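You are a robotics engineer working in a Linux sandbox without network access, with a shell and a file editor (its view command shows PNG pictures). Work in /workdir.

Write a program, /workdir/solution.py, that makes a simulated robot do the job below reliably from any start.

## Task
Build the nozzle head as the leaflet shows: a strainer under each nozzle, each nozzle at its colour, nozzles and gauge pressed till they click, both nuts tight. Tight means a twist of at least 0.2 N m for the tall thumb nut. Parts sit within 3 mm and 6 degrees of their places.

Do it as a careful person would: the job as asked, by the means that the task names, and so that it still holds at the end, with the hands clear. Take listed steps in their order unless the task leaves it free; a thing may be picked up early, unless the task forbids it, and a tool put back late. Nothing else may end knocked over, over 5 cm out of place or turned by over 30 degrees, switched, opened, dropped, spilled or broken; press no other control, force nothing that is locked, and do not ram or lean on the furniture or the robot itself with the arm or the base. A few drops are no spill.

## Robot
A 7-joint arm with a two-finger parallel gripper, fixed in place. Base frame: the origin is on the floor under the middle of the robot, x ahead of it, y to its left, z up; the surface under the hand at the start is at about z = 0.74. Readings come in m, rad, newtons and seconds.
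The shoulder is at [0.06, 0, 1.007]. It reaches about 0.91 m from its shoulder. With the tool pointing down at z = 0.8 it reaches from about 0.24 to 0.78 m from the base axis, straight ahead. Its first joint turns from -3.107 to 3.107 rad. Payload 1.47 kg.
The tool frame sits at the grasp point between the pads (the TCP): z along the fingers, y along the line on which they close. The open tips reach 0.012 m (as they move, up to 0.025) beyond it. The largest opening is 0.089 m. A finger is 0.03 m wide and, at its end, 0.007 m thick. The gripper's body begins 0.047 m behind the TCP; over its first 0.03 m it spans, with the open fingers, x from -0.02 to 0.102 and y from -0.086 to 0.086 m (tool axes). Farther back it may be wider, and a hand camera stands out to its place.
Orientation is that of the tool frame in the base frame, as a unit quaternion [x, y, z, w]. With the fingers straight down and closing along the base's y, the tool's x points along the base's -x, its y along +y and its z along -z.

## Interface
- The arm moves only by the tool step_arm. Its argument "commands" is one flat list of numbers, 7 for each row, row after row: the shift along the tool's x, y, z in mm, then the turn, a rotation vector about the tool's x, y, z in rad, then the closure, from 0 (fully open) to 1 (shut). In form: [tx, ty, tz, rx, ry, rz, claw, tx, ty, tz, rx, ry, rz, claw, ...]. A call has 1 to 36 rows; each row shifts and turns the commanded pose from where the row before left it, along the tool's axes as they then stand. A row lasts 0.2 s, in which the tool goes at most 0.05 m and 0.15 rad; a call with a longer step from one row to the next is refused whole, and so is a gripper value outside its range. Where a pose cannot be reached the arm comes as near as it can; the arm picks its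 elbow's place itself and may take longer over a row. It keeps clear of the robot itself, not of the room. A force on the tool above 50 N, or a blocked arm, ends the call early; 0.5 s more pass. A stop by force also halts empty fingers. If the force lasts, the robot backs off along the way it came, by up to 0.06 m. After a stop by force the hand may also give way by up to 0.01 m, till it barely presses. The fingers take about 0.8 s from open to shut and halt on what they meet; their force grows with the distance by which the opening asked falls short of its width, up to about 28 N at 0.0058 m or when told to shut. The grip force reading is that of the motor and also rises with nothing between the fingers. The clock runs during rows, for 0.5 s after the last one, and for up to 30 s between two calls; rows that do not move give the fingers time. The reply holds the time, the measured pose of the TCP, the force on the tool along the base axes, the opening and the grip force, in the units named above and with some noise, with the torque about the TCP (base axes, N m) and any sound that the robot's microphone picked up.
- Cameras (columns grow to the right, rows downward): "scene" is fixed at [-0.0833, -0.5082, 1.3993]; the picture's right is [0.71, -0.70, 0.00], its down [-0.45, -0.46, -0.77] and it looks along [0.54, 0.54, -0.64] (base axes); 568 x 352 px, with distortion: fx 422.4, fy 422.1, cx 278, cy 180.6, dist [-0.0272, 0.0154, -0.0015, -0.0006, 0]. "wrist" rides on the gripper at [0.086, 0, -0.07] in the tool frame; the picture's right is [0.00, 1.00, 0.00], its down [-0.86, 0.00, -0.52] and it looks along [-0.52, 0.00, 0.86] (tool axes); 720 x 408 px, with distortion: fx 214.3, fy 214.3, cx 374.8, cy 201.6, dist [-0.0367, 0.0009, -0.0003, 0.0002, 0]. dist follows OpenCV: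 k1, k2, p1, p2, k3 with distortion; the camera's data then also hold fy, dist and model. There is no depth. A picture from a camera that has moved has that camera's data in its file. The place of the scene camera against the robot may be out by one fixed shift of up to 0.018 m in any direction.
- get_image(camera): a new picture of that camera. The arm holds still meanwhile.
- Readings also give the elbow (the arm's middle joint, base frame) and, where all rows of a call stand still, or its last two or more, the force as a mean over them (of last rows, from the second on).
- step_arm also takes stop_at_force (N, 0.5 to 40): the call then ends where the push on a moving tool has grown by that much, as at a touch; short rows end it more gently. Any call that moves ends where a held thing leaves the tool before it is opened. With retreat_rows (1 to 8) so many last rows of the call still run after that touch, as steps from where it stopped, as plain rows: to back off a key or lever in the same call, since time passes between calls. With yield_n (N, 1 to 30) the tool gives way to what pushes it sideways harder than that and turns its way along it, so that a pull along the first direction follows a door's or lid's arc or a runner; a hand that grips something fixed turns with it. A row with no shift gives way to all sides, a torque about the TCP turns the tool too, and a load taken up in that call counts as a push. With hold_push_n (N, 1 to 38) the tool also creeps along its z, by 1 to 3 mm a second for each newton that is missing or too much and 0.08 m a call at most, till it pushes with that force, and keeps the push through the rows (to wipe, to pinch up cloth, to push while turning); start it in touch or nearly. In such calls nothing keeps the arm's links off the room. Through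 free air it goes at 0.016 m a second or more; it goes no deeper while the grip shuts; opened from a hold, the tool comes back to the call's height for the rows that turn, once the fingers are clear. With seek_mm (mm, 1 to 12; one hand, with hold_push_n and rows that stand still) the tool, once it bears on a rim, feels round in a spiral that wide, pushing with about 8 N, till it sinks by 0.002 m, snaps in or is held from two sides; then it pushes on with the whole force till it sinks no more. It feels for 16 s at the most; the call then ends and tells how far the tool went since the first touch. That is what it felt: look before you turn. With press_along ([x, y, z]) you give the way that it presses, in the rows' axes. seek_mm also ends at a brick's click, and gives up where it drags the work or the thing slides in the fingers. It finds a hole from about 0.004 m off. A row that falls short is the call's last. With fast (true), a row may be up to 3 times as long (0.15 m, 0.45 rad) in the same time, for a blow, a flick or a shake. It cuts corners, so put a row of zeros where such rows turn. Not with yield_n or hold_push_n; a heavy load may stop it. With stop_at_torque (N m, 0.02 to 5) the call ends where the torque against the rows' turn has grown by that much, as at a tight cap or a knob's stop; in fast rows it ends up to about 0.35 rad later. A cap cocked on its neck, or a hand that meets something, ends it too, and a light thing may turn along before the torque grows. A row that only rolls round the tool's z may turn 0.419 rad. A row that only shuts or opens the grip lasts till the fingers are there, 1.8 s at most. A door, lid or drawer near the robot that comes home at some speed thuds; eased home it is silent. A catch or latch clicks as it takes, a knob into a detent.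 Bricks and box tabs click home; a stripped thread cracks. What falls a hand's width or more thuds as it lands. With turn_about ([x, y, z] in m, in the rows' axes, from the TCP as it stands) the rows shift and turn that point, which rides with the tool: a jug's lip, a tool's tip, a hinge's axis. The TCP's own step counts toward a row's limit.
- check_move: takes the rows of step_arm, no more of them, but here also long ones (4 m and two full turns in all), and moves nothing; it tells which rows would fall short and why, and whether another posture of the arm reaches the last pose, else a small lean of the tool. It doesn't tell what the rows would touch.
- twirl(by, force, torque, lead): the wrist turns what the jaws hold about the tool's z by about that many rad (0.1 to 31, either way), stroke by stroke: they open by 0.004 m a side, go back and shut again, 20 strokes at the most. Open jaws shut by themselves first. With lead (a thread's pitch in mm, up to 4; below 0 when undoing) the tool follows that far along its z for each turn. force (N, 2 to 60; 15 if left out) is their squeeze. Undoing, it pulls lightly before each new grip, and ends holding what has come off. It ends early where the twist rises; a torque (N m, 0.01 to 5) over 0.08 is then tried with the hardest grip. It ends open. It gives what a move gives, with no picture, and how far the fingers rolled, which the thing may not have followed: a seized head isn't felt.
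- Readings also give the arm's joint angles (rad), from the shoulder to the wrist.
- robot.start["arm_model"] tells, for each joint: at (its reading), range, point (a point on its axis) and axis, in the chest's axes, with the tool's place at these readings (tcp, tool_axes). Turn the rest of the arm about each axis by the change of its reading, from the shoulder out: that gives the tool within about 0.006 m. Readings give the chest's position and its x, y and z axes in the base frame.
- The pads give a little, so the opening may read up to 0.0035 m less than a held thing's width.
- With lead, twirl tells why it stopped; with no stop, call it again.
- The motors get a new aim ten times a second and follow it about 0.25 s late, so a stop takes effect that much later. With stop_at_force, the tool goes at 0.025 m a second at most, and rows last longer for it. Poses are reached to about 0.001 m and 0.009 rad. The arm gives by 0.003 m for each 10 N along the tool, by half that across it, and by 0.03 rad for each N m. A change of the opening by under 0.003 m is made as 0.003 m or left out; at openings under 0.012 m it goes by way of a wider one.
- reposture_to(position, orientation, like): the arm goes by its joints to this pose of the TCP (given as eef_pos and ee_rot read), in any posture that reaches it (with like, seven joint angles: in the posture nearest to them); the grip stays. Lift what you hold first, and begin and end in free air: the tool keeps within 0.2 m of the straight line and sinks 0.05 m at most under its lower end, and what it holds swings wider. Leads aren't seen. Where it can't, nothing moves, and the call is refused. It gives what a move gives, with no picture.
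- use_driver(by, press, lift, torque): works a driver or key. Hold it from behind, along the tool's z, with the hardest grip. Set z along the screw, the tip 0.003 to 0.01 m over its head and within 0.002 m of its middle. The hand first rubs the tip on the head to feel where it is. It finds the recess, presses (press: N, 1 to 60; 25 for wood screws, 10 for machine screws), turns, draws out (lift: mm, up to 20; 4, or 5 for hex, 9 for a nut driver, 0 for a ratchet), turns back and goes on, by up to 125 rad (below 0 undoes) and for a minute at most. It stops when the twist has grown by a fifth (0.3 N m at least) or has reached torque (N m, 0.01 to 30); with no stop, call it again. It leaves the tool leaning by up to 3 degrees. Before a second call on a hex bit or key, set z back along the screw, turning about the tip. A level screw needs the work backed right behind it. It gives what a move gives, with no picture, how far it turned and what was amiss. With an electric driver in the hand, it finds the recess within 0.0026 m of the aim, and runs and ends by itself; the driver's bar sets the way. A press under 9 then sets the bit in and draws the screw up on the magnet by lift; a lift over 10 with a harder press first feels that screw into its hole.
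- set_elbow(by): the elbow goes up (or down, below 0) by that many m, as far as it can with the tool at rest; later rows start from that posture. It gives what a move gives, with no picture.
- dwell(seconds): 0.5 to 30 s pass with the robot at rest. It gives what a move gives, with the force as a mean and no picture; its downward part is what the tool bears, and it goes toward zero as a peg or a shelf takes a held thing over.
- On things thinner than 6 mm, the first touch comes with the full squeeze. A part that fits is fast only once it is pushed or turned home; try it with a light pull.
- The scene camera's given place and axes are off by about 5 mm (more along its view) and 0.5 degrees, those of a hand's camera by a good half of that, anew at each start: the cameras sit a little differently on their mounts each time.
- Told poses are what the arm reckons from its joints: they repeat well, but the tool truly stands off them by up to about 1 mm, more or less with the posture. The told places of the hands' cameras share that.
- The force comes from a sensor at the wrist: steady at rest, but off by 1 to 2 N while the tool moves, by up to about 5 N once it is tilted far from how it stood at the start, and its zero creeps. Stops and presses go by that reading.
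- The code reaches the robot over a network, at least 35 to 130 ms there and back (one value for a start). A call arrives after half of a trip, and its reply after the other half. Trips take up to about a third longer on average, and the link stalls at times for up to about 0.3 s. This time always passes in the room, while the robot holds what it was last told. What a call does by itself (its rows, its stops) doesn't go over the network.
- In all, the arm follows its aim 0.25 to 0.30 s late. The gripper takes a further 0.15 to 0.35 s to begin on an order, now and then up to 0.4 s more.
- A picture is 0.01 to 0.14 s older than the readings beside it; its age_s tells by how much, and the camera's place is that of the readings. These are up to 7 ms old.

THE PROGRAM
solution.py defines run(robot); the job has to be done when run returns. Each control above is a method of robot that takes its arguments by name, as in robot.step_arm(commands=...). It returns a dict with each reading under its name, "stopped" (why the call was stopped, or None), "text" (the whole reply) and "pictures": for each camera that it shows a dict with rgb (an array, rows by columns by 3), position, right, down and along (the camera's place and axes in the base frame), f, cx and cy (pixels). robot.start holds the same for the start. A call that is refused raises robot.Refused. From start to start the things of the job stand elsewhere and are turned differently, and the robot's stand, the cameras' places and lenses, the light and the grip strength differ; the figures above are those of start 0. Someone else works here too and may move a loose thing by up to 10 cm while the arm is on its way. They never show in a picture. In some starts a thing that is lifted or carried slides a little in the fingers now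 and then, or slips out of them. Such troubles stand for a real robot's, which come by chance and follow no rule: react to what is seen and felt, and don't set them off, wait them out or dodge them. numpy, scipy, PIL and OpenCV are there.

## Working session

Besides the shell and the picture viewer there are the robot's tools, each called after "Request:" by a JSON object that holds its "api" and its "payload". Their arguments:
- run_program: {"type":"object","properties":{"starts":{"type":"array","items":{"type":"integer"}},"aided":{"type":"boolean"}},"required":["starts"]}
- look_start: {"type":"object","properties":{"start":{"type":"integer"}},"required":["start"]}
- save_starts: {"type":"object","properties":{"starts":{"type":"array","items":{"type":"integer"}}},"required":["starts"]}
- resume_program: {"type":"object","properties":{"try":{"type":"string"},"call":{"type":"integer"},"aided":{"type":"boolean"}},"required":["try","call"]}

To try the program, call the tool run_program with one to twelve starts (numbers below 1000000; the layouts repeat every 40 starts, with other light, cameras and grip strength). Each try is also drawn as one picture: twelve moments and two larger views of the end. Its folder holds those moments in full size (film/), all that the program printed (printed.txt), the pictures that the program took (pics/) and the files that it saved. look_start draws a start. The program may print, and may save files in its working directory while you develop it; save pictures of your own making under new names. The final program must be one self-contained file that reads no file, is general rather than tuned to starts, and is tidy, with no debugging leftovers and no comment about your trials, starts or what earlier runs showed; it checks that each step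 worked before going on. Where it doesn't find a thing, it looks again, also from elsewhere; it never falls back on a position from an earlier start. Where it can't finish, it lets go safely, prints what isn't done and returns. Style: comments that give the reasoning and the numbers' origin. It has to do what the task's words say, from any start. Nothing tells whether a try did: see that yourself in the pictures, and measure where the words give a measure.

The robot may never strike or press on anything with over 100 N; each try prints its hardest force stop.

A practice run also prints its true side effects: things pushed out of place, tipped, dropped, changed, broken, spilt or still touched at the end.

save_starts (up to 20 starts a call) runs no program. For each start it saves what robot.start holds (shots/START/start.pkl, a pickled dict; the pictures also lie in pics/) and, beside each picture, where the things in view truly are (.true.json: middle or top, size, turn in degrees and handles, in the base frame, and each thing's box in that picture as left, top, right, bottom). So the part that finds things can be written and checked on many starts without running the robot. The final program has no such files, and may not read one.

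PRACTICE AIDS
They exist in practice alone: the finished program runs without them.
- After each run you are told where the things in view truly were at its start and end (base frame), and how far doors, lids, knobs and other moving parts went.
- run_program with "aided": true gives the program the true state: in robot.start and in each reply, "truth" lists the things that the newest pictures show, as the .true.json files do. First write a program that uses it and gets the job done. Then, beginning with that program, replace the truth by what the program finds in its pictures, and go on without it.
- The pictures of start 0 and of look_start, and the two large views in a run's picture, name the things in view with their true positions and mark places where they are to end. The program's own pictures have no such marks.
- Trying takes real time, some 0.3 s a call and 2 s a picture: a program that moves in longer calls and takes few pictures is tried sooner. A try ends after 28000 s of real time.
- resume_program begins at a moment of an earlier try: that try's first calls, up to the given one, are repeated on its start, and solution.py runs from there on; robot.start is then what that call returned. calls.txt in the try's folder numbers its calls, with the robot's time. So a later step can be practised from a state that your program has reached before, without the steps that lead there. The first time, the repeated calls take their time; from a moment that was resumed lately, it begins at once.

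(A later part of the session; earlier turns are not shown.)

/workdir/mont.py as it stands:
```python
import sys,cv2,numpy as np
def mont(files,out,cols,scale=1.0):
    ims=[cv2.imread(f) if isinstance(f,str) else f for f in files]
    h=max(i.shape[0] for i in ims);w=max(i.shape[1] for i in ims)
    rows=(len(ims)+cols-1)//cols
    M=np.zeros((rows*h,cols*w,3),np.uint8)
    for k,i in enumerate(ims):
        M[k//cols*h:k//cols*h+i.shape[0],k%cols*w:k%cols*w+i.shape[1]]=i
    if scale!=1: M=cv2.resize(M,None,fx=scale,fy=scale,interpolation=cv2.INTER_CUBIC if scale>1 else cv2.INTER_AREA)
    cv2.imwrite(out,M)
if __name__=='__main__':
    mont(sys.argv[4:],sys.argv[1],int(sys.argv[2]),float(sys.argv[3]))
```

```bash
cd /workdir && cat src/e_world.py
```

```text
# ----------------------------------------------------------------------------------------------
# What stands where, and how the arm can work among it
# ----------------------------------------------------------------------------------------------

HOVER = 50.0    # the hand comes straight down, and leaves straight up, by this much
SPINS = turn(Z, deg(np.arange(0, 360, 15)))
# Beyond these leans the camera, or the box opposite it, comes down to the table.
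LEANS = deg(np.array([-58, -50, -42, -35, -28, -20, -10, 0, 10, 20, 26, 32]))
HEADROOM = Shape(box(ANY, (-110, 166), (-30, 30), (0, 100)))  # the bar with the gauge's top, and a little more


class World:
    CLUTTER = 20.0          # the two blocks and the plate's rest are 12 to 22 mm high
    FLOORS = (0, 16, 44)    # a part that falls may stay on the table, on one of those, or on the bar
    ELBOW_ROOM = 490.0      # this near the shoulder there is open space above the table's height

    def __init__(self):
        self.column = Thing("robot", Shape(rod(ANY, 70, -200, 330)), pose=np.eye(4))
        self.bar = Thing("bar", BAR, [BAR_MARKS], [shift(-BAR.middle * X)], sure=0.3)
        self.leaflet = Thing("leaflet", LEAFLET, [LEAFLET_MARKS], [LEAFLET_LEAN], sure=0.35)
        self.easel = Thing("leaflet's prop", LEAFLET_BULK)
        self.strainers = [new_strainer() for _ in PORTS]
        self.nozzles = [new_nozzle(name) for name in NOZZLE_COLOURS]
        self.nuts = [new_nut() for _ in STUDS]
        self.plate, self.gauge = new_plate(), new_gauge()
        self.parts = [*self.strainers, *self.nozzles, self.plate, *self.nuts, self.gauge]  # in the leaflet's order
        self.spots = Chart.spots(*np.indices(Chart.SIZE[::-1]))
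        self.bare = self.table = self.worktop = np.ones(Chart.SIZE[::-1], bool)
        self.to_clutter = self.to_wall = np.full(Chart.SIZE[::-1], 999, np.float32)

    def things(self, *but):
        return [thing for thing in (self.column, self.bar, self.leaflet, self.easel, *self.parts)
                if thing.pose is not None and thing not in but]

    def loose(self, *but):
        return [part for part in self.parts if part.pose is not None and not part.fitted and part not in but]

    def assign_seats(self, labels):
        """The labels are the colours of the ports, in the order of PORTS."""
        nozzle_ports = [PORTS[labels.index(name)] for name in NOZZLE_COLOURS]
        for part, x in zip(self.parts, (*PORTS, *nozzle_ports, 0.0, *STUDS, SOCKET)):
            part.seat = shift([x, 0, part.seat_z])

    def move(self, thing, pose):
        thing.pose = pose
        for part in self.parts:
            if part.fitted:
                part.pose = self.bar.pose @ part.seat

    def footprints(self, things, margin):
        """The cells that lie under the things or within the margin of them."""
        cells = np.zeros(self.table.shape, np.uint8)
        for thing in things:
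            outline = cv2.convexHull(Chart.cells(carry(thing.pose, thing.shape.frame)).round().astype(np.int32))
            cv2.fillConvexPoly(cells, outline, 1)
        return self.depth(cells == 0) <= margin

    @staticmethod
    def depth(cells):
        """How far each cell lies inside a region."""
        return np.minimum(cv2.distanceTransform(cells.astype(np.uint8), cv2.DIST_L2, 5), 999) * Chart.CELL

    @staticmethod
    def hull(cells):
        outline = cv2.convexHull(cv2.findNonZero(cells.astype(np.uint8)))
        return cv2.fillConvexPoly(np.zeros(cells.shape, np.uint8), outline, 1) > 0

    def map_table(self, chart):
        """The table is the hull of the large bare patches. A wall may rise from any edge of it
        but the one toward the robot. The worktop is what is left of it without things wider than
        90 mm: the bar and the blocks are narrower, cartons and tubs are not."""
        self.bare = chart.layer(TABLE, 0) > 0.35
        _, patch, stats, _ = cv2.connectedComponentsWithStats((self.depth(self.bare) > 10).astype(np.uint8))
        large = (stats[patch, cv2.CC_STAT_AREA] * Chart.CELL ** 2 > 150 ** 2) & (patch > 0)
        if not large.any():
            raise Trouble("no table is in view")
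        self.table = self.depth(~self.hull(large)) <= 10
        self.worktop = (self.depth(self.table) > 10) & (self.depth(self.depth(~self.bare) < 45) > 45)
        room = self.hull(self.table | (length(self.spots) < self.ELBOW_ROOM))
        self.to_wall = self.depth(room) - self.depth(~room)

    def map_clutter(self):
        """Whatever is neither bare table nor a part is kept clear of, too."""
        self.bare = self.bare | self.footprints(self.loose(), 12)
        self.to_clutter = self.depth(self.bare)

    def floors(self, thing):
        """The heights on which a thing that was sighted at its pose may truly rest."""
        things_near = self.distance(thing.spot[None, :3, 3], *self.parts)[0] < 30
        return self.FLOORS if thing.is_round and (things_near or self.clutter_near(thing.middle) < 30) else (0,)

    def clutter_near(self, points):
        return sample(self.to_clutter, Chart.cells(np.reshape(points, (1, -1, 3))))[0]

    def distance(self, points, *but):
        """How far each point is from the nearest known thing, up to 150 mm."""
        flat = points.reshape(-1, 3)
        gaps = np.full(len(flat), 150.0)
        for thing in self.things(*but):
            local = carry(inverse(thing.pose), flat)
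            near = np.maximum(thing.shape.low - local, local - thing.shape.high).max(1) < np.minimum(gaps, 100)
            if near.any():
                gaps[near] = np.minimum(gaps[near], thing.shape.distance(local[near]))
        return gaps.reshape(points.shape[:-1])

    def risk(self, centres, radii, room, *but):
        """The price of each row of spheres: it grows as they come nearer than `room` to a thing
        or to clutter, or pass beyond the table, and is endless where they would touch a thing."""
        gap = (self.distance(centres, *but) - radii).min(1)
        cells = Chart.cells(centres)
        clutter = np.hypot(sample(self.to_clutter, cells), np.maximum(centres[..., 2] - self.CLUTTER, 0))
        overhang = radii - sample(self.to_wall, cells)
        price = (3 * np.maximum(1 - gap / room, 0) + 3 * np.maximum(1 - (clutter - radii).min(1) / (room / 3), 0)
                 + np.maximum(overhang.max(1), 0) / 4)
        return np.where((gap > 0.5) & ((centres[..., 2] - radii).min(1) > 0.5), price, np.inf)

    def sightings(self, thing, chart, count=1, floor=0):
        """Where the chart's pictures may show so many things of a kind, as scores and poses, best
        first. Places that other things take up are left out."""
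        if floor:
            allowed = self.worktop & (self.to_clutter < 10) & ~self.footprints([self.easel, *self.loose(thing)], 3)
        else:
            allowed = (self.worktop if thing in self.parts else self.table) & ~self.footprints(self.things(thing), 3)
        allowed &= length(self.spots) < 880  # the arm reaches no farther
        yaws = [0.0] if thing.is_round else deg(np.arange(0, 360, 4))
        seeds = []
        for marks in thing.marks:
            for seed in chart.peaks(marks, floor, allowed, 4 + 3 * count, min(thing.shape.radius, 30), yaws):
                if all(length(place(seed) - place(other)) > 6 for other in seeds):
                    seeds.append(seed)
        finds = []
        for score, pose in sorted((recognise(thing, seed, chart.views) for seed in seeds), key=lambda find: -find[0]):
            middle = carry(pose, thing.shape.middle[None])
            apart = all(length(middle - carry(other, thing.shape.middle[None])) > 18 for _, other in finds)
            if score > 0.5 * thing.sure and apart and self.is_vacant(thing, pose):
                finds.append((score, pose))
        return finds

    def is_vacant(self, thing, pose):
        """Whether no other thing is known to be there."""
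        return self.distance(carry(pose, thing.shape.middle[None]), thing)[0] > 4

    def take_stock(self, chart):
        """Places all loose parts anew. The most distinct go first, so that their places are ruled
        out for the others."""
        for part in self.loose():
            part.pose = None
        for kind in ([self.plate], *([nozzle] for nozzle in self.nozzles), self.nuts, [self.gauge], self.strainers):
            kind = [part for part in kind if not part.fitted]
            for part, (_, pose) in zip(kind, self.sightings(kind[0], chart, len(kind)) if kind else []):
                part.pose = pose

    def refresh(self, part, views):
        """Brings a part's surroundings up to date from close pictures of it, since its neighbours
        may have been moved, too."""
        for other in self.loose(part):
            near = other.shape.distance(carry(inverse(other.pose), part.middle[None]))[0] < 80
            if near and all(view.sees(carry(other.pose, other.shape.frame)).mean() > 0.9 for view in views):
                score, pose = recognise(other, other.spot, views)
                if score < 0.7 * other.sure or not self.is_vacant(other, pose):
                    score, pose = next(iter(self.sightings(other, Chart(views))), (0.0, None))
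                other.pose = pose if score >= 0.7 * other.sure else None
        seen = np.all([Chart.warp(view, view.clear, 0) > 0.99 for view in views], 0)
        bare = np.any([Chart.warp(view, view.colours[TABLE], 0) > 0.35 for view in views], 0)
        self.bare = np.where(seen & (length(self.spots - part.middle) < 100), bare, self.bare)
        self.map_clutter()

    def free_spots(self, part, count):
        """Level frames on bare table where the arm works with ease, those near the part first."""
        spots = self.spots[::8, ::8].reshape(-1, 3)
        spots = spots[(np.abs(length(spots) - 450) < 130) & self.table[::8, ::8].ravel()]
        room = np.minimum(self.clutter_near(spots), self.distance(spots + 10 * Z, part))
        cost = length(spots - place(part.pose)) / 100 + np.maximum(part.shape.radius + 65 - room, 0) / 10
        chosen = []
        for _ in range(count):
            chosen.append(spots[cost.argmin()])
            cost[length(spots - chosen[-1]) < 50] = np.inf
        return shift(np.array(chosen))


def best_grip(part, slant, rests):
    """Where the pads best take a part when they come at it with that slant and must stay off the
    ground in each of the given poses. Gives the tool's pose in the part's frame, and the length
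    of the line that they hold."""
    tip = tip_reach(part.width)
    side, height = grid(np.arange(-16.0, 17, 2), np.arange(-9.5, part.shape.high[2] + 10))
    grips = shift(np.stack([side, 0 * side, height], 1)) @ hand_down(0, slant) @ shift(-tip * Z)

    def on_pad(points, inset):
        x, _, z = np.moveaxis(carry(inverse(grips), points), -1, 0)
        return (np.abs(x) <= 15 - inset) & (z <= tip - inset)

    line = np.outer(np.arange(*part.shank, 0.5), Z)
    held = 0.5 * on_pad(line, 1.5).sum(1)
    for _, centre, (radius, _, half), is_round, _ in part.shape.solids:
        if is_round and radius > part.width / 2 + 1:  # a flange must stay out from between the pads
            chord = np.sqrt(radius ** 2 - part.width ** 2 / 4)
            flange = np.stack(grid(np.linspace(-chord, chord, 9), [0], centre[2] + np.array([-half, half])), 1)
            held[on_pad(flange, -0.9).any(1)] = 0
    corners = carry(grips, np.array([(-15, 0, tip), (15, 0, tip)]))
    spare = np.min([carry(rest, corners)[..., 2].min(1) for rest in rests], 0)
    held[spare < 1.4] = 0
    off_centre = np.abs(carry(inverse(grips), line.mean(0)[None])[:, 0, 0])
    best = np.argmax(np.minimum(held, 20) + 0.05 * spare - 0.1 * off_centre - 99 * (held == 0))
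    return grips[best], held[best]


@dataclass
class Plan:
    grip: np.ndarray    # the tool in the part's frame
    pick: np.ndarray    # the tool where it takes the part
    opening: float      # of the fingers on their way there
    goal: np.ndarray    # the part where it is let go


class Planner:
    """Chooses the arm's poses and ways by their price: risk first, then ease."""

    def __init__(self, arm, world):
        self.arm, self.world, self.kinematics = arm, world, arm.kinematics
        self.load = np.zeros((0, 4))  # spheres around what the hand holds, in the tool frame
        self.unrest = 0.0  # raised after a failure, so that the next try is not the same one again
        self.dice = np.random.default_rng(0)

    def spheres(self, gap):
        return np.vstack([hand_spheres(gap), self.load])

    def body(self, joints, spheres):
        """The hand's and the forearm's spheres in each posture. The large ones are only roughly
        known, so they get 5 mm more."""
        tool, points, _ = self.kinematics.forward(joints)
        forearm = points[:, 3:4] + np.array([0.6, 0.8, 1.0])[:, None] * (points[:, 5:6] - points[:, 3:4])
        radii = np.r_[spheres[:, 3], 55, 55, 55]
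        return np.concatenate([carry(tool, spheres[:, :3]), forearm], 1), radii + 5 * (radii > 14)

    def prices(self, poses, spheres, *but, rise=0.0, room=12.0):
        """The price of standing in each pose and, with rise, of going up from it; and the postures."""
        joints, sound = self.kinematics.solve(poses)
        if rise:
            above, also = self.kinematics.solve(shift(rise * Z) @ poses)
            sound &= also & (np.abs(above - joints).max(1) < 0.6)
        price = np.full(len(poses), np.inf)
        if sound.any():
            centres, radii = self.body(joints[sound], spheres)
            price[sound] = np.max([self.world.risk(centres + up * Z, radii, room, *but)
                                   for up in np.linspace(0, rise, 3 if rise else 1)], 0)
        return price + self.strain(joints), joints

    @staticmethod
    def strain(joints):
        """A stretched elbow and a sharply turned wrist leave little room for corrections."""
        return 2 * np.maximum(0.8 - joints[:, 3], 0) + 0.2 * np.abs(joints[:, 4])

    def effort(self, joints):
        return 0.15 * np.abs(joints - self.arm.joints).max(-1) + self.unrest * self.dice.random(len(joints))

    def passing_risk(self, joints, room):
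        """The risk of postures that the hand only passes through or looks from. Those keep out of
        the space above the bar, too, where a part may have been left askew."""
        centres, radii = self.body(joints, self.spheres(self.arm.gap))
        risk, bar = self.world.risk(centres, radii, room), self.world.bar
        if bar.pose is None:
            return risk
        gaps = HEADROOM.distance(carry(inverse(bar.pose), centres).reshape(-1, 3)).reshape(len(joints), -1)
        return risk + np.maximum(radii - gaps, 0).max(1) / 10

    def route(self, target):
        """Postures and poses on the way to the target: straight there if that is clear, else
        over points raised above either end or drawn in toward the robot."""
        ends = np.array([self.arm.pose, target])
        tucked = [shift([*(min(1, 400 / length(place(end)[:2])) * place(end)[:2]), 230])
                  @ hand_down(heading(end[:3, 1]) - np.pi / 2) for end in ends]
        poses = np.concatenate([ends, shift(50 * Z) @ ends, shift(110 * Z) @ ends, tucked])
        joints, sound = self.kinematics.solve(poses)
        if not sound[1]:
            raise Trouble("a pose is out of reach")
        joints[0], sound[0] = self.arm.joints, True
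        poses, joints = poses[sound], joints[sound]

        def risks(postures):
            # A collision is given a finite price, so that the arm can always leave where it is.
            return np.minimum(self.passing_risk(postures, 25.0), 500)

        own, legs = risks(joints), np.zeros((len(joints),) * 2)
        for a, b in itertools.combinations(range(len(joints)), 2):
            span = np.abs(joints[a] - joints[b])
            worst = risks(np.linspace(joints[a], joints[b], 4 + int(40 * span[:6].max() + 6 * span[6]))).max()
            added = worst - own[[k for k in (a, b) if k < 2]].max(initial=0)
            legs[a, b] = 1 + span.max() + 3 * max(added, 0)
            if (a, b) == (0, 1) and added < 0.2:
                return [(joints[1], target)]
        price, before = shortest_path(legs, directed=False, indices=0, return_predecessors=True)
        if price[1] > 300:
            raise Trouble("no clear way leads there")
        stops = [1]
        while before[stops[0]] != 0:
            stops.insert(0, before[stops[0]])
        return [(joints[k], poses[k]) for k in stops]

    def outlook(self, thing, eyes):
        """A pose from which the camera sees the thing from near by, unhindered, and from another
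        side than the given eyes did; None if there is none."""
        target, away = thing.middle, 80 + 0.25 * thing.shape.radius
        azimuth, lean, back = grid(deg(np.arange(0, 360, 20)), deg(np.array([-45, -30, -15, 0, 15])), [0, 50])
        aside = [15, 70 if len(self.load) else 0, away]  # off the tool's axis, to see past what it holds
        poses = shift(target) @ hand_down(azimuth, lean) @ shift(-np.outer(back, Z) - aside)
        joints, sound = self.kinematics.solve(poses)
        price = np.where(sound, self.passing_risk(joints, 30.0) + self.strain(joints), np.inf)
        sights = carry(poses, CAMERA[None])[:, 0] - target
        lines = target + np.linspace(0.15, 1, 12)[:, None] * sights[:, None]
        price += 3 * (self.world.distance(lines, thing, *self.world.parts * (thing is self.world.bar)).min(1) < 8)
        sights /= length(sights)[:, None]
        price += self.effort(joints) + back / 50 + 4 * np.abs(np.arccos(sights[:, 2]) - deg(33))
        for eye in eyes:
            apart = np.arccos(np.clip(sights @ (eye - target) / length(eye - target), -1, 1))
            price += 5 * np.maximum(deg(50) - apart, 0)
        return poses[price.argmin()] if np.isfinite(price.min()) else None

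    @staticmethod
    def stances(part):
        """The poses that a resting part may be taken to have: its tilt in the plane of the hand's
        lean, a stack of poses, and the angle by which the fingers would come askew."""
        if not part.is_round:
            return [(0.0, part.pose @ SPINS[::12], 0.0)]
        tilt = np.arccos(np.clip(part.pose[2, 2], -1, 1))
        if is_upright(part.pose):
            return [(np.pi * np.round(tilt / np.pi), part.pose @ SPINS, 0.0)]
        # The closing fingers turn a lying part square to them, if it is longer than wide.
        stances, ends = [], [0, np.pi] if part.reversible else [0]
        for skew in deg(np.array([0, 12, 24, 36] if np.ptp(part.shank) > part.width else [0])):
            poses = nudge(part.middle, 0, 0, np.add.outer(ends, [-skew, skew]).ravel()) @ part.pose
            stances += [(tilt, poses, skew), (-tilt, poses @ turn(Z, np.pi), skew)]
        return stances

    def picks(self, part, tilts, ground, slant_limit=np.pi):
        """The ways to take the part as it rests and then hold it at one of the tilts, with the
        ground so far above its lowest point: price, tilt and a plan without a goal, cheapest first."""
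        # In its block, or on its rest, the ground is not where the part's lowest point is.
        under = part.level - part.block if is_upright(part.pose) and 5 < part.level < 13 else 0.0
        offers = []
        for before, poses, skew in self.stances(part):
            ways, opening = [], part.width + 14 + 30 * np.tan(skew)
            for lean, tilt in itertools.product(LEANS, tilts):
                slant, lean_after = wrap(lean + before), wrap(lean + before - tilt)
                if abs(slant) <= slant_limit + 1e-3 and LEANS[0] - 0.01 < lean_after < LEANS[-1] + 0.01:
                    grounds = resting(part.shape, before, under), resting(part.shape, tilt, -ground)
                    grip, held = best_grip(part, slant, grounds)
                    if held >= 4:
                        ways.append((tilt, grip, abs(lean) + abs(lean_after) + 12 / held + 6 * skew))
            if ways:
                picks = np.array([poses @ grip for _, grip, _ in ways])
                prices, joints = self.prices(picks.reshape(-1, 4, 4), hand_spheres(opening), part, rise=HOVER)
                prices = (prices + self.effort(joints)).reshape(len(ways), -1)
                offers += [(price.min() + more, tilt, Plan(grip, pick[price.argmin()], opening, None))
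                           for (tilt, grip, more), pick, price in zip(ways, picks, prices)]
        return sorted(offers, key=lambda offer: offer[0])

    def seating(self, part, grip):
        """The price of the best way round to hold a part on its seat, and its pose then. For a nut
        the wrist is wound back, as the first stroke rolls it on by up to 4.7 rad."""
        goals = self.world.bar.pose @ part.seat @ (SPINS if part.is_round else SPINS[::12])
        price, joints = self.prices(goals @ grip, hand_spheres(part.width + 10), part, rise=part.entry + HOVER)
        price += 3 * np.abs(joints[:, 6] + 2.4) if part in self.world.nuts else self.effort(joints) / 2
        return price.min(), goals[price.argmin()]

    def parking(self, part, grip, tilt):
        """The price of the best free place to set a part down at that tilt, and its pose there."""
        spots = self.world.free_spots(part, 6)
        goals = (spots[:, None] @ SPINS[::2]).reshape(-1, 4, 4) @ resting(part.shape, tilt)
        price, joints = self.prices(goals @ grip, hand_spheres(part.width + 20), part, rise=HOVER, room=25.0)
        price += self.effort(joints) / 2 + np.repeat(0.15 * np.arange(len(spots)), len(SPINS[::2]))
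        price += 4 * abs(tilt) if abs(tilt) < deg(40) else 7
        # A part that still lies is best stood up next if its top points away from the robot.
        price += np.maximum(-(goals[:, :3, 2] * place(goals)).sum(1) / length(place(goals)), 0)
        return price.min(), goals[price.argmin()]

    def pressing(self, part):
        """The pose in which the shut fingertips rest on the middle of a fitted part's top."""
        slants = LEANS[np.abs(LEANS) < deg(30)]
        tips = shift(part.shape.high[2] * Z) @ hand_down(0, slants)
        tips = tips @ shift(np.outer(15 * np.sign(slants), X) - tip_reach(0) * Z)  # their lower corner
        poses = (part.pose @ SPINS[:, None] @ tips).reshape(-1, 4, 4)
        price, joints = self.prices(poses, hand_spheres(0), part, rise=HOVER)
        price += self.effort(joints) + np.tile(4 * np.abs(slants), len(SPINS))
        return poses[price.argmin()]

    @staticmethod
    def cheapest(offers, finish):
        """Of the picks, the one that is cheapest together with its finish: the price and the plan."""
        best = np.inf, None
        for price, tilt, plan in offers:
            if price < best[0]:
                more, plan.goal = finish(plan.grip, tilt)
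                best = min(best, (price + more, plan), key=lambda offer: offer[0])
        return best

    def plan_fitting(self, part):
        """The cheapest way to carry a part straight to its seat."""
        offers = self.picks(part, [0.0], part.floor - 1.5, part.slant)
        return self.cheapest(offers, lambda grip, _: self.seating(part, grip))

    def plan_staging(self, part):
        """The cheapest way to stand a part up within easy reach or, failing that, to lay it there."""
        offers = self.picks(part, part.parking_tilts, 0.0)
        return self.cheapest(offers, lambda grip, tilt: self.parking(part, grip, tilt))

    def plan_shove(self, part):
        """How the shut fingers best push a part some 40 mm into the open: the pose in which they
        come down beside it and their move from there, or None. They may brush other loose parts."""
        world, hand = self.world, hand_spheres(0)
        bearing, facing, lean, back = grid(deg(np.arange(0, 360, 15)), deg(np.arange(0, 360, 90)),
                                           deg(np.array([-20, 0, 20])), part.shape.radius + np.array([5, 15, 25]))
        ways = turn(Z, bearing)[:, :3, 0]
        tips = place(part.spot) + np.outer(part.level + 3 + 15 * np.abs(np.sin(lean)), Z)
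        poses = shift(tips) @ hand_down(bearing + facing, lean) @ shift(-tip_reach(0) * Z)
        starts = shift(-back[:, None] * ways) @ poses
        price, joints = self.prices(starts, hand, rise=HOVER, room=8.0)
        price += self.effort(joints) + 2 * np.abs(lean) + back / 30 + np.abs(np.cos(facing))
        for ahead in (-10, 10, 25):
            price += self.prices(shift(ahead * ways) @ poses, hand, *world.loose(), room=8.0)[0]
            front = part.middle + (ahead + part.shape.radius) * ways
            room = np.minimum(world.distance(front, part), world.clutter_near(front))
            price += np.maximum(45 - room, 0) / 10
        best = price.argmin()
        return (starts[best], (back[best] + 25) * ways[best]) if np.isfinite(price[best]) else None
```

```bash
cd /workdir && cat src/f_job.py
```

```text
# ----------------------------------------------------------------------------------------------
# The job
# ----------------------------------------------------------------------------------------------

class Job:
    TRIES = 12  # for each part; standing it up, fetching it nearer or shoving it clear uses one, too

    def __init__(self, robot):
        self.arm, self.world, self.camera = Arm(robot), World(), Camera()
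        self.planner = Planner(self.arm, self.world)
        self.held, self.grip, self.taken_from = None, None, None

    # --- Looking ---

    def travel(self, pose):
        for joints, stop in self.planner.route(pose):
            self.arm.swing(joints, stop)
            self.check_hold()

    def picture(self):
        spheres = self.planner.spheres(self.arm.gap)
        view = View(self.camera, self.arm.robot.get_image(camera="wrist")["pictures"]["wrist"],
                    np.c_[carry(self.arm.pose, spheres[:, :3]), spheres[:, 3]])
        self.hide_leaflet(view)
        for part in self.world.parts:
            if part.fitted:
                view.hide(carry(part.pose, part.shape.frame))
        return view

    def hide_leaflet(self, view):
        """Its drawings look just like the parts."""
        if self.world.leaflet.pose is not None:
            view.hide(carry(self.world.leaflet.pose, LEAFLET_OUTLINE))

    def sweep(self, radius, height, side):
        """Pictures along an arc around the shoulder, wherever the hand has room. Turned to one
        side, the camera takes in a strip 800 mm wide."""
        bearings = deg(np.arange(-56, 104, 17) - 4 * side)
        poses = turn(Z, bearings) @ shift([radius, 0, height]) @ hand_down(side * np.pi / 2)
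        price, joints = self.planner.prices(poses, self.planner.spheres(self.arm.gap), room=30.0)
        if abs(joints[-1, 0] - self.arm.joints[0]) < abs(joints[0, 0] - self.arm.joints[0]):
            poses, price = poses[::-1], price[::-1]
        views = []
        for pose in poses[price < 2.5]:
            self.travel(pose)
            views.append(self.picture())
        return views

    def inspect(self, thing, count=2):
        """Close pictures from different sides."""
        views = []
        for _ in range(count):
            pose = self.planner.outlook(thing, [place(view.pose) for view in views])
            if pose is not None:
                self.travel(pose)
                views.append(self.picture())
        return views

    def guesses(self, thing, near):
        """Ever less likely poses of a thing: where it was last seen, around there (in the pictures
        that the caller adds to `near`), then all over the table, from one side and from the other."""
        world = self.world

        def sightings(chart):
            for floor in world.FLOORS if thing.is_round else (0,):
                thing.pose = None
                yield from [pose for _, pose in world.sightings(thing, chart, 2, floor)[:2 if floor else 4]]

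        if thing.pose is not None:
            yield thing.pose
            yield from sightings(Chart(list(near))) if near else ()
        for side in (1, -1):
            thing.pose = None
            chart = Chart(self.sweep(400, 190, side) + self.sweep(600, 150, -side))
            if thing in world.parts:
                world.take_stock(chart)
            yield from sightings(chart)

    def find(self, thing):
        """Makes sure where a thing is and how it rests. Every guess is looked at from near by."""
        near = []
        for guess in self.guesses(thing, near):
            self.world.move(thing, guess)
            views = self.inspect(thing, 4 if thing.is_polished else 2)  # its stem shows from few sides
            score, pose = best_of(recognise(thing, shift(floor * Z) @ thing.spot, views)
                                  for floor in self.world.floors(thing))
            if score >= thing.sure:
                self.world.move(thing, pose)
                self.world.refresh(thing, views)
                return
            near += views
        thing.pose = None
        raise Missing(f"the {thing.name} is nowhere to be seen")

    def survey(self):
        """Maps the table, reads the labels and places all parts. Says whether that is done."""
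        world, views = self.world, []
        self.camera.mount = np.eye(4)
        # The leaflet stands about 500 mm or more from the shoulder and leans away, so this arc is free.
        for side in (1, -1):
            views += self.sweep(400, 190, side)
            self.camera.learn_table(views)
            chart = Chart(views)
            world.map_table(chart)
            world.easel.pose = None
            for thing in (world.leaflet, world.bar):
                thing.pose = next((pose for _, pose in world.sightings(thing, chart)), None)
            if world.leaflet.pose is not None and world.bar.pose is not None:
                break
        else:
            raise Missing("the leaflet or the bar is nowhere to be seen")

        # Seen from all sides, the bar tells how the camera truly sits on the hand.
        near = self.inspect(world.bar, 4)
        score, world.bar.pose = refine(BAR, world.bar.pose, near, calibrate=True, reaches=(8, 6, 4, 3, 2, 1.5, 1.5))
        labels = read_labels(world.bar, near + views) or read_labels(world.bar, self.inspect(world.bar, 6))
        if score < world.bar.sure or labels is None:
            world.bar.pose = world.leaflet.pose = None
            raise Trouble("the bar and its labels do not show clearly")
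        world.assign_seats(labels)
        world.leaflet.pose = recognise(world.leaflet, world.leaflet.pose @ inverse(LEAFLET_LEAN), views)[1]
        world.easel.pose = world.leaflet.pose
        for view in views + near:
            self.hide_leaflet(view)

        chart = Chart(views + near + self.sweep(600, 150, -1))
        world.map_table(chart)
        world.take_stock(chart)
        world.map_clutter()
        return True

    def sight_bar(self):
        """Corrects the bar's pose from where the hand is. Says whether it showed, and gives the picture."""
        bar, view = self.world.bar, self.picture()
        score, pose = follow(bar, bar.pose, view)
        if score >= bar.sure:
            self.world.move(bar, pose)
        return score >= bar.sure, view

    def height_on_seat(self, part):
        """How far above its seat a part shows, in steps of 4 mm, or None if it is not there. Seen
        at a slant, a wrong height shows as a shift to the side. The first look is from where the
        hand is; other sides follow unless it shows the part fully seated."""
        eyes, heights = [], []
        for _ in range(3):
            view = self.sight_bar()[1]
            part.pose = self.world.bar.pose @ part.seat
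            for height in np.arange(0, part.entry + 3, 4):
                score, seen = follow(part, shift(height * Z) @ part.pose, view)
                if score > 0.8 * part.sure and length((place(seen) - place(part.pose))[:2]) < 2.5:
                    heights.append(height)
                    break
            if 0 in heights:
                return 0
            eyes.append(place(view.pose))
            pose = self.planner.outlook(part, eyes)
            if pose is not None and len(eyes) < 3:
                self.travel(pose)
        return min(heights, default=None)

    # --- Handling ---

    def is_gripping(self, part):
        """The pads give, so the opening may read up to 3.5 mm less than the width."""
        return -4.0 < self.arm.gap - part.width < 2.5

    def check_hold(self):
        if self.held and not self.is_gripping(self.held):
            raise Trouble(f"the {self.held.name} has slipped")

    def grasp(self, part, plan):
        """Comes down on the part after a last look at it, and shuts the fingers."""
        arm = self.arm
        arm.open_to(plan.opening)
        self.travel(shift(HOVER * Z) @ plan.pick)
        score, seen = follow(part, part.pose, self.picture())
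        moved = carry(seen, part.shape.middle[None])[0] - part.middle
        if score < 0.6 * part.sure or length(moved) > 4:
            raise Trouble(f"the {part.name} is no longer where it was")
        # Edges are exact, but shading can mislead one picture's colours, so those are averaged.
        correction = shift(moved / 2) if part.is_round else seen @ inverse(part.pose)
        pick, part.pose, part.fumbled = correction @ plan.pick, correction @ part.pose, True
        blocked = arm.slide_to(shift(0.7 * HOVER * Z) @ pick, touch=6, step=5) or arm.slide_to(pick, touch=5, step=4)
        if blocked and arm.pose[2, 3] - pick[2, 3] > 2.5:
            raise Trouble(f"something is in the way to the {part.name}")
        arm.open_to(0)
        if not self.is_gripping(part):
            raise Trouble(f"the fingers missed the {part.name}")
        self.held, self.grip, self.taken_from = part, plan.grip, part.pose
        self.planner.load = thing_spheres(part.shape, inverse(plan.grip))
        part.pose, part.fumbled = None, False

    def take(self, part, plan):
        self.grasp(part, plan)
        self.arm.slide(HOVER * Z)
        self.check_hold()

    def forget_load(self):
        """From here on the held part counts as standing where the hand has it."""
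        self.held.pose = self.arm.pose @ inverse(self.grip)
        self.held, self.planner.load = None, np.zeros((0, 4))

    def let_go(self, rise, spread=12):
        self.arm.open_to(self.held.width + spread)
        self.forget_load()
        self.arm.slide(rise * Z)

    def set_down(self, goal):
        pose = goal @ self.grip
        self.travel(shift(HOVER * Z) @ pose)
        if not self.arm.slide_to(shift(10 * Z) @ pose, touch=5, step=5):
            self.arm.slide_to(shift(-1.5 * Z) @ pose, touch=3, step=2)
        self.check_hold()
        self.let_go(HOVER, spread=20)

    def shove(self, part):
        """Pushes a part away from whatever keeps the fingers from it."""
        arm, plan = self.arm, self.planner.plan_shove(part)
        if plan is None:
            raise Trouble(f"the {part.name} cannot be reached")
        start, move = plan
        arm.open_to(0)
        self.travel(shift(HOVER * Z) @ start)
        arm.slide_to(start, touch=4, step=4)
        if arm.pose[2, 3] - start[2, 3] > 3:
            raise Trouble(f"something is in the way beside the {part.name}")
        arm.slide(move, touch=5, step=4)
        arm.slide(HOVER * Z)
        part.pose, part.fumbled = shift(40 * move / length(move)) @ part.pose, False

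    def fetch(self, part):
        """Gets a part into the hand, held so that it can be fitted, or else brings it a step nearer
        to that: stands it up, moves it within easy reach or shoves it clear. Says which it was."""
        self.find(part)
        price, plan = self.planner.plan_fitting(part)
        detour, staging = self.planner.plan_staging(part) if price > 5 else (np.inf, None)
        can_shove = part.is_round and not (is_upright(part.pose) and 5 < part.level < 11)  # not in its block
        if can_shove and (part.fumbled or not (plan or staging)):
            self.shove(part)
        elif detour + 3 < price:  # a second grasp and look are worth about that much
            self.take(part, staging)
            self.set_down(staging.goal)
        elif plan:
            self.take(part, plan)
            return True
        else:
            raise Trouble(f"the {part.name} cannot be reached")
        return False

    def lower(self, part):
        """Brings the held part over its seat and down until it bears. Gives a function that tells
        how far above the seat the hand has it."""
        arm, world = self.arm, self.world

        def hover():
            relative = inverse(world.bar.pose) @ self.planner.seating(part, self.grip)[1] @ self.grip
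            self.travel(shift((part.entry + HOVER) * Z) @ world.bar.pose @ relative)
            return relative

        relative = hover()
        if part in world.nozzles:
            strainer = world.strainers[PORTS.index(part.seat[0, 3])]
            if self.height_on_seat(strainer) != 0:
                strainer.fitted = False
                raise Trouble(f"the strainer for the {part.name} is not in its port")
            relative = hover()
        if not self.sight_bar()[0]:
            self.find(world.bar)
            relative = hover()
        pose, part.offered = world.bar.pose @ relative, True
        if not arm.slide_to(shift((part.entry + 10) * Z) @ pose, touch=5, step=5):
            arm.slide_to(pose, touch=3, step=2)
        self.check_hold()
        return lambda: arm.pose[2, 3] - pose[2, 3]

    def regrasp(self, part, height):
        """Takes hold again of a part that was left that high above its seat. Gives what lower gives."""
        part.pose = shift(height * Z) @ self.world.bar.pose @ part.seat
        plan = self.planner.plan_fitting(part)[1]
        if plan is None:
            raise Trouble(f"the {part.name} cannot be reached on its seat")
        plan.pick = shift(height * Z) @ plan.goal @ plan.grip
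        self.grasp(part, plan)
        return lambda: self.arm.pose[2, 3] - plan.pick[2, 3] + height

    def work_in(self, part, above, free, limit):
        """While the held part bears on a rim, more than `free` mm above its seat, the hand feels
        round for the way in. The limit lies 4 mm or more over where it should stop, as it may have
        slid down in the fingers."""
        for _ in range(3):
            before = above()
            if before < free:
                break
            self.arm.push_down(6, 0.6, seek_mm=4)
            self.check_hold()
            if before - above() < 1.5:
                break
        if above() > limit:
            raise Trouble(f"the {part.name} does not go onto its seat")

    def press_home(self, part, between):
        """Presses until the click is heard. That takes 15 N or more; the push is raised by steps."""
        for force in (23, 30, 36):
            between()
            self.arm.push_down(force, 3)
            if self.arm.snapped:
                return
        raise Trouble(f"the {part.name} does not click")

    def check_seated(self, part):
        if self.height_on_seat(part) != 0:
            raise Trouble(f"the {part.name} does not show on its seat")

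    # --- The five kinds of step. Each begins with the part held on its seat's rim or nearer, and
    # above() tells how far the hand has yet to go down. ---

    def mount_strainer(self, part, above):
        self.work_in(part, above, free=4, limit=8)
        self.let_go(part.entry + HOVER)
        self.check_seated(part)

    def mount_nozzle(self, part, above):
        # It stops on the port's collar, 5 mm above its seat. The fingertips bear on its flange.
        self.work_in(part, above, free=7, limit=11)
        self.press_home(part, self.check_hold)
        self.let_go(part.entry + HOVER)

    def mount_plate(self, part, above):
        # A plate that sits askew in the fingers binds on the nozzles, and drops home when let go.
        self.work_in(part, above, free=2.5, limit=15)
        self.let_go(part.entry + HOVER)
        self.check_seated(part)

    def mount_nut(self, part, above):
        self.work_in(part, above, free=10.5, limit=14)  # the thread takes 8 mm above the seat
        self.forget_load()
        for call in range(8):
            # M8's pitch is 1.25 mm, so 20 rad take the hand 4 mm down; it is set back up to that
            # height, as the nut may lag. The torque has a margin over the 0.2 N m that is asked
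            # for, a smaller one if the pads seem to slip before they reach it.
            reply = self.arm.twirl(by=20, force=15, torque=0.3 if call < 4 else 0.25, lead=1.25)
            tight = "rose to the torque" in reply["text"]
            if tight:
                break
            self.arm.slide((3.5 - above()) * Z, step=3)
        self.arm.slide((part.entry + HOVER) * Z)
        if not tight:
            raise Trouble("the nut does not come tight")
        self.check_seated(part)

    def mount_gauge(self, part, above):
        def touch_top():
            pose = self.planner.pressing(part)
            self.arm.slide(max(pose[2, 3] + HOVER - self.arm.pose[2, 3], 0) * Z)
            self.travel(shift(HOVER * Z) @ pose)
            self.arm.slide_to(shift(-2 * Z) @ pose, touch=4, step=3)

        self.work_in(part, above, free=4, limit=8)
        self.let_go(part.entry + HOVER)
        self.check_seated(part)
        # It would slide in the pads before it clicks, so the shut fingers press it from above.
        self.arm.open_to(0)
        self.press_home(part, touch_top)
        self.arm.slide(HOVER * Z)

    def fit(self, part):
        """One try at a part. Says whether it is now fitted."""
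        mount = {"strainer": self.mount_strainer, "nozzle": self.mount_nozzle, "plate": self.mount_plate,
                 "nut": self.mount_nut, "gauge": self.mount_gauge}[part.name.split()[-1]]
        height = self.height_on_seat(part) if part.offered else None
        if height is None:
            part.offered = False
            if not self.fetch(part):
                return False
            self.arm.snapped = False
            mount(part, self.lower(part))
        elif height > 0 or part not in (*self.world.strainers, self.world.plate):  # those need only lie there
            mount(part, self.regrasp(part, height))
        part.fitted = True
        self.world.move(part, None)
        return True

    def recover(self):
        """Leaves the hand empty and raised, with whatever it still held set down on the table."""
        arm, part = self.arm, self.held
        if part and self.is_gripping(part):
            arm.slide((HOVER + part.entry * part.offered) * Z)
            part.pose, part.offered = self.taken_from, False
            offers = [self.planner.parking(part, self.grip, tilt) for tilt in part.parking_tilts]
            part.pose = None
            self.set_down(min(offers, key=lambda offer: offer[0])[1])
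            return
        if part:
            self.forget_load()
            part.pose = part.spot @ part.rests[0]
        if arm.closure == 1 and arm.gap > 2:
            arm.open_to(arm.gap + 10)
        arm.slide(np.clip(170 - arm.pose[2, 3], 5, HOVER + 20) * Z)

    def attempt(self, step, *arguments):
        """Repeats a step until it says that it is done, with a fresh start after every trouble."""
        shaken, self.planner.unrest = False, 0.0
        for _ in range(self.TRIES):
            try:
                if shaken:
                    self.recover()
                shaken = False
                if step(*arguments):
                    return
            except Trouble as trouble:
                print(f"Trying again: {trouble}.")
                shaken, self.planner.unrest = True, min(self.planner.unrest + 0.5, 3.0)
        raise Missing("too many tries have failed")

    def fit_next(self):
        """The parts go on in the leaflet's order; one that has come off again comes first."""
        return self.fit(next(part for part in self.world.parts if not part.fitted))

    def build(self):
        self.attempt(self.survey)
        for _ in range(2 * len(self.world.parts)):
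            if not self.world.gauge.fitted:
                self.attempt(self.fit_next)

    def retire(self):
        self.recover()
        self.travel(turn(Z, heading(place(self.arm.pose))) @ shift([380, 0, 260]) @ hand_down(np.pi))


def run(robot):
    job = Job(robot)
    try:
        job.build()
    except Missing as reason:
        print(f"Giving up: {reason}.")
    try:
        job.retire()
    except Trouble as trouble:
        print(f"The hand stays where it is: {trouble}.")
    left = [part.name for part in job.world.parts if not part.fitted]
    print(f"Not fitted: {', '.join(left)}." if left else "The nozzle head is built.")
```

```bash
cd /workdir && cat wrap.py dev.py ed.py lg.sh build.sh
```

```text
# ---- dev wrapper ----
import pickle as _pk, time as _tm, traceback as _tb
_LOG=[]; _REC=[]; _ST={'n':0,'t':0.0,'truth':[], 'job':None}
def _log(*a):
    _LOG.append(f"[{_ST['n']:3d} {_ST['t']:5.0f}s] "+' '.join(str(x) for x in a))
class _Proxy:
    def __init__(s,r):
        s.r=r; s.start=r.start; s.Refused=r.Refused; _REC.append(('start',{},s.strip(r.start)))
    def strip(s,rep):
        rep=dict(rep); 
        if rep.get('pictures'): rep['pictures']={k:{**v,'rgb':cv2.imencode('.png',v['rgb'])[1]} for k,v in rep['pictures'].items() if k=='wrist'}
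        return rep
    def __getattr__(s,name):
        def f(**kw):
            try: rep=getattr(s.r,name)(**kw)
            except s.Refused as e:
                _REC.append((name,kw,str(e))); _log('REFUSED',name,e); raise
            _ST['n']+=1; _ST['t']=rep.get('t',_ST['t'])
            if name=='get_image': _ST['truth']=rep.get('truth',[])
            _REC.append((name,kw,s.strip(rep) if name=='get_image' else {k:v for k,v in rep.items() if k!='pictures'}))
            h=re.findall(r'heard:.*',rep['text'])
            if name=='twirl' or rep.get('stopped') or h or 'hold_push_n' in kw:
                _log('   ',name,{k:v for k,v in kw.items() if k in('stop_at_force','hold_push_n','seek_mm')},'|',re.sub(r'stopped in |the force on the tool changed by as much as was asked|; the commanded pose.*','',str(rep.get('stopped')))[:110],h,'z %.1f gap %.1f F'%(rep['eef_pos'][2]*1000-740,rep['finger_gap']*1000),np.round(rep['force'],0), *([rep.get('fingers rolled'),rep.get('strokes'),'j7 %.1f'%rep['joint angles'][6]] if name=='twirl' else []))
            return rep
        return f
def _err(thing,pose):
    m=carry(pose,thing.shape.middle[None])[0]; key={'bar':'manifold bar'}.get(thing.name,thing.name)
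    c=[t for t in _ST['truth'] if key in t['name'] and 'block' not in t['name'] and 'rest' not in t['name']]
    s='at %s tilt %.0f'%(m.round(0),np.degrees(np.arccos(np.clip(pose[2,2],-1,1))))
    if not c: return s
    t=min(c,key=lambda t:length(from_base(t['centre'])-m))
    return s+' err %s ttilt %s'%((m-from_base(t['centre'])).round(1),t['tilt'])+('' if thing.is_round and is_upright(pose) else ' dyaw %.1f'%np.degrees(wrap(heading(pose[:3,1])-np.pi/2-deg(t['yaw']))))
def _lean(P): return int(round(np.degrees(np.arctan2(-P[2,0],-P[2,2]))))
def _spy(owner,name,after=None,before=None):
    g=globals(); f=getattr(owner,name) if owner else g[name]
    def w(*a,**k):
        if before: before(*a,**k)
        r=f(*a,**k)
        if after: after(r,*a,**k)
        return r
    setattr(owner,name,w) if owner else g.__setitem__(name,w)
_Q={'q':0}
_spy(World,'sightings',before=lambda *a,**k:_Q.update(q=1),after=lambda r,w,t,*a,**k:(_Q.update(q=0),_log('sightings',t.name,[(round(float(s),2),*carry(p,t.shape.middle[None])[0].round().astype(int).tolist()) for s,p in r[:7]])))
_spy(None,'recognise',after=lambda r,t,*a:_Q['q'] or _log('recognise',t.name,'f%d'%a[0][2,3],'%.2f'%r[0],_err(t,r[1])))
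_spy(None,'follow',after=lambda r,t,p,v:_log('  follow',t.name,'%.2f'%r[0],'moved',(carry(r[1],t.shape.middle[None])-carry(p,t.shape.middle[None]))[0].round(1),_err(t,r[1])))
_spy(None,'read_labels',after=lambda r,*a:_log('labels',r))
_spy(None,'refine',after=lambda r,*a,**k:k.get('calibrate') and _log('calib %.2f'%r[0],place(a[2][0].camera.mount).round(1)))
for _n in ('plan_fitting','plan_staging'):
    _spy(Planner,_n,after=lambda r,*a,_n=_n:_log(_n,'%.1f'%r[0],r[1] and (_lean(r[1].pick),_lean(r[1].goal@r[1].grip))))
_spy(Job,'fit',before=lambda j,p:_log('=====',p.name,p.seat[0,3]))
_spy(Job,'recover',before=lambda j:_log('recover'))
_spy(Job,'work_in',before=lambda j,p,above,**k:_log('  touch above %.1f'%above()),after=lambda r,j,p,above,**k:_log('  after seek above %.1f'%above()))
_spy(Job,'height_on_seat',after=lambda r,j,p:_log('height_on_seat',p.name,r))
_spy(Job,'shove',before=lambda j,p:_log('SHOVE',p.name))
_spy(Job,'regrasp',before=lambda j,p,h:_log('REGRASP',p.name,h))
_spy(World,'refresh',before=lambda *a:_log('  refresh'))
_spy(Job,'let_go',before=lambda j,*a,**k:_log('  let go'))
_print=print
def print(*a): _log('!!!',*a); _print(*a)
_run=run
def run(robot):
    t0=_tm.time(); c0=_tm.process_time()
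    try: _run(_Proxy(robot))
    except Exception: _log(_tb.format_exc()); _print(_tb.format_exc()[-600:])
    finally:
        _print('calls',_ST['n'],'sim %.0f real %.0f cpu %.0f'%(_ST['t'],_tm.time()-t0,_tm.process_time()-c0))
        open('log.txt','w').write('\n'.join(_LOG)+'\n'); _pk.dump(_REC,open('rec.pkl','wb'))
import pickle,glob,time,json
src=''.join(open(f).read() for f in sorted(glob.glob('/workdir/src/[a-f]_*.py')))
open('/tmp/all.py','w').write(src)
exec(compile(src,'/tmp/all.py','exec'))
from mont import mont
np.set_printoptions(suppress=True,linewidth=170,precision=2)
T0=pickle.load(open('/workdir/truth0.pkl','rb'))
def blind(pose,gap):
    S=hand_spheres(gap); return np.c_[carry(pose,S[:,:3]),S[:,3]]
def load(s,run='016'):
    D=pickle.load(open(f'/workdir/runs/{run}_start{s}/survey.pkl','rb'))['views']
    cam=Camera()
    V=[View(cam,d['pic'],blind(d['pose'],d['gap'])) for d in D]
    for v,d in zip(V,D): v.tag=d['tag']
    cam.learn_table([v for v in V if v.tag=='s1'])
    return cam,V
def tpose(t,shape=None):
    R=turn(Z,deg(t['yaw']))@turn(Y,deg(t['tilt'])); c=from_base(t['centre'])
    if 'manifold' in t['name']: c[2]=0; return shift(c)@R@shift([-17,0,0])
    if t['name']=='leaflet': return shift(c)@turn(Z,deg(t['yaw']))@shift([0,-94,-133])@LEAFLET_LEAN
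    return shift(c)@R@shift(-shape.middle)
def draw_edges(v,shape,pose,sc=2,reach=1.5):
    im=cv2.resize(v.rgb[...,::-1],None,fx=sc,fy=sc,interpolation=cv2.INTER_CUBIC)
    P,n,q,w=v.edges(shape,pose,reach); u=v.project(carry(pose,P))
    for a,b,ww,nn in zip(u,q,w,n): cv2.circle(im,tuple(int(k) for k in (a+.5)*sc),1,(0,255,0) if ww>0.2 and abs((a-b)@nn)<.6 else (0,0,255),-1)
    lo=np.maximum(u.min(0)-15,0)*sc; hi=(u.max(0)+15)*sc
    return im[int(lo[1]):int(hi[1]),int(lo[0]):int(hi[0])]
class Rec:
    def __init__(s,run):
        s.dir=f'/workdir/runs/{run}'
        s.R=[r for r in pickle.load(open(s.dir+'/rec.pkl','rb')) if not isinstance(r[2],str)]
        s.cam=Camera(); s.pics=[n for n,r in enumerate(s.R) if r[0]=='get_image']
        s.cam.learn_table([s.view(n) for n in s.pics[:10]])
        near=[s.view(n) for n in s.pics[10:14]]; b=s.truth(s.pics[10],'manifold')
        if b: s.cal=refine(BAR,tpose(b[0]),near,True,(8,6,4,3,2,1.5,1.5))
    def state(s,n):
        while 'eef_pos' not in s.R[n][2]: n-=1
        r=s.R[n][2]; P=shift(from_base(r['eef_pos'])); P[:3,:3]=Rotation.from_quat(r['ee_rot']).as_matrix(); return P,r['finger_gap']*1000
    def view(s,n):
        p=dict(s.R[n][2]['pictures']['wrist']); p['rgb']=cv2.imdecode(p['rgb'],1); v=View(s.cam,p,blind(*s.state(n))); v.n=n; return v
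    def truth(s,n,name): return [t for t in s.R[n][2].get('truth',[]) if name in t['name'] and 'block' not in t['name'] and 'rest' not in t['name']]
def crop(v,c,half=45,sc=3,shape=None,pose=None,layer=None):
    u=v.project(np.asarray(c,float)[None])[0]; src=v.rgb[...,::-1] if layer is None else np.dstack([v.colours[k] for k in layer])
    im=cv2.warpAffine(np.ascontiguousarray(src),np.array([[sc,0,-(u[0]-half)*sc],[0,sc,-(u[1]-half)*sc]]),(2*half*sc,)*2,flags=cv2.INTER_CUBIC)
    if shape is not None:
        eye=place(inverse(pose)@v.pose); P,_=shape.edges(eye,2.5); P=P[shape.cast(eye,P-eye)[1]>1-1/length(P-eye)]
        for a in v.project(carry(pose,P)): cv2.circle(im,tuple(int(round(k)) for k in (a-u+half)*sc),1,(255,0,255),-1)
    return im
def survey(run):
    r=Rec(run); w=World(); L=open(r.dir+'/log.txt').read().splitlines()
    n1,n2,n3=[int(next(l for l in L if k in l)[1:4]) for k in ('sightings leaflet','calib','sightings keeper')]
    r.cam.mount=np.eye(4)
    s1=[r.view(n) for n in r.pics if n<=n1]; near=[r.view(n) for n in r.pics if n1<n<=n2]; s2=[r.view(n) for n in r.pics if n2<n<=n3]
    ch=Chart(s1); w.map_table(ch)
    for th in (w.leaflet,w.bar): th.pose=w.sightings(th,ch)[0][1]
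    for v in near: v.hide(carry(w.leaflet.pose,LEAFLET_OUTLINE))
    sc,w.bar.pose=refine(BAR,w.bar.pose,near,True,(8,6,4,3,2,1.5,1.5))
    r.lsc,w.leaflet.pose=recognise(w.leaflet,w.leaflet.pose@inverse(LEAFLET_LEAN),s1); w.easel.pose=w.leaflet.pose
    r.sheet=carry(w.leaflet.pose,LEAFLET_OUTLINE)
    for v in s1+near+s2: v.hide(r.sheet)
    ch=Chart(s1+near+s2); w.map_table(ch); r.T={}; r.n3=n3
    for n in r.pics:
        if n<=n3:
            for t in r.R[n][2].get('truth',[]): r.T[t['name'],tuple(np.round(t['centre'],2))]=t
    r.T=list(r.T.values())
    return r,w,ch
def ortho(ch,z=0):
    tot,wt=0,1e-4
    for v in ch.views:
        say=(ch.warp(v,v.clear,z)*ch.nearness(v))[...,None]; tot=tot+say*ch.warp(v,v.rgb,z); wt=wt+say
    return (255*tot/wt)[...,::-1].astype(np.uint8).copy()
def sub(f,a,b,n=1):
    f='/workdir/'+f; s=open(f).read(); assert s.count(a)>=1,(f,a); assert n==0 or s.count(a)==1,('many',f,a); open(f,'w').write(s.replace(a,b))
A,B,C,D,E,F=('src/a_geometry.py','src/b_things.py','src/c_vision.py','src/d_arm.py','src/e_world.py','src/f_job.py')
#!/bin/bash
# lg.sh run_start 'regex to start at' nlines [occurrence]
f=$(ls -d /workdir/runs/$1*/ | head -1)log.txt
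awk -v p="$2" -v n="${3:-30}" -v o="${4:-1}" '$0~p{c++} c>=o&&k<n{print;k++}' $f | sed -e "s/stopped in row //; s/the force on the tool changed by as much as was asked//; s/; the commanded pose now lies on the row's line, as far along as the tool got//; s/step_arm {'stop_at_force': \([0-9]*\)}/stop\1/; s/  */ /g" | cut -c1-${W:-175}
#!/bin/bash
cd /workdir; cat src/[0a-f]_*.py > solution.py
[ "$1" = dev ] && cat wrap.py >> solution.py
[ -n "$2" ] && cat $2 >> solution.py
python -c "import ast;ast.parse(open('solution.py').read())" && wc -l solution.py
```

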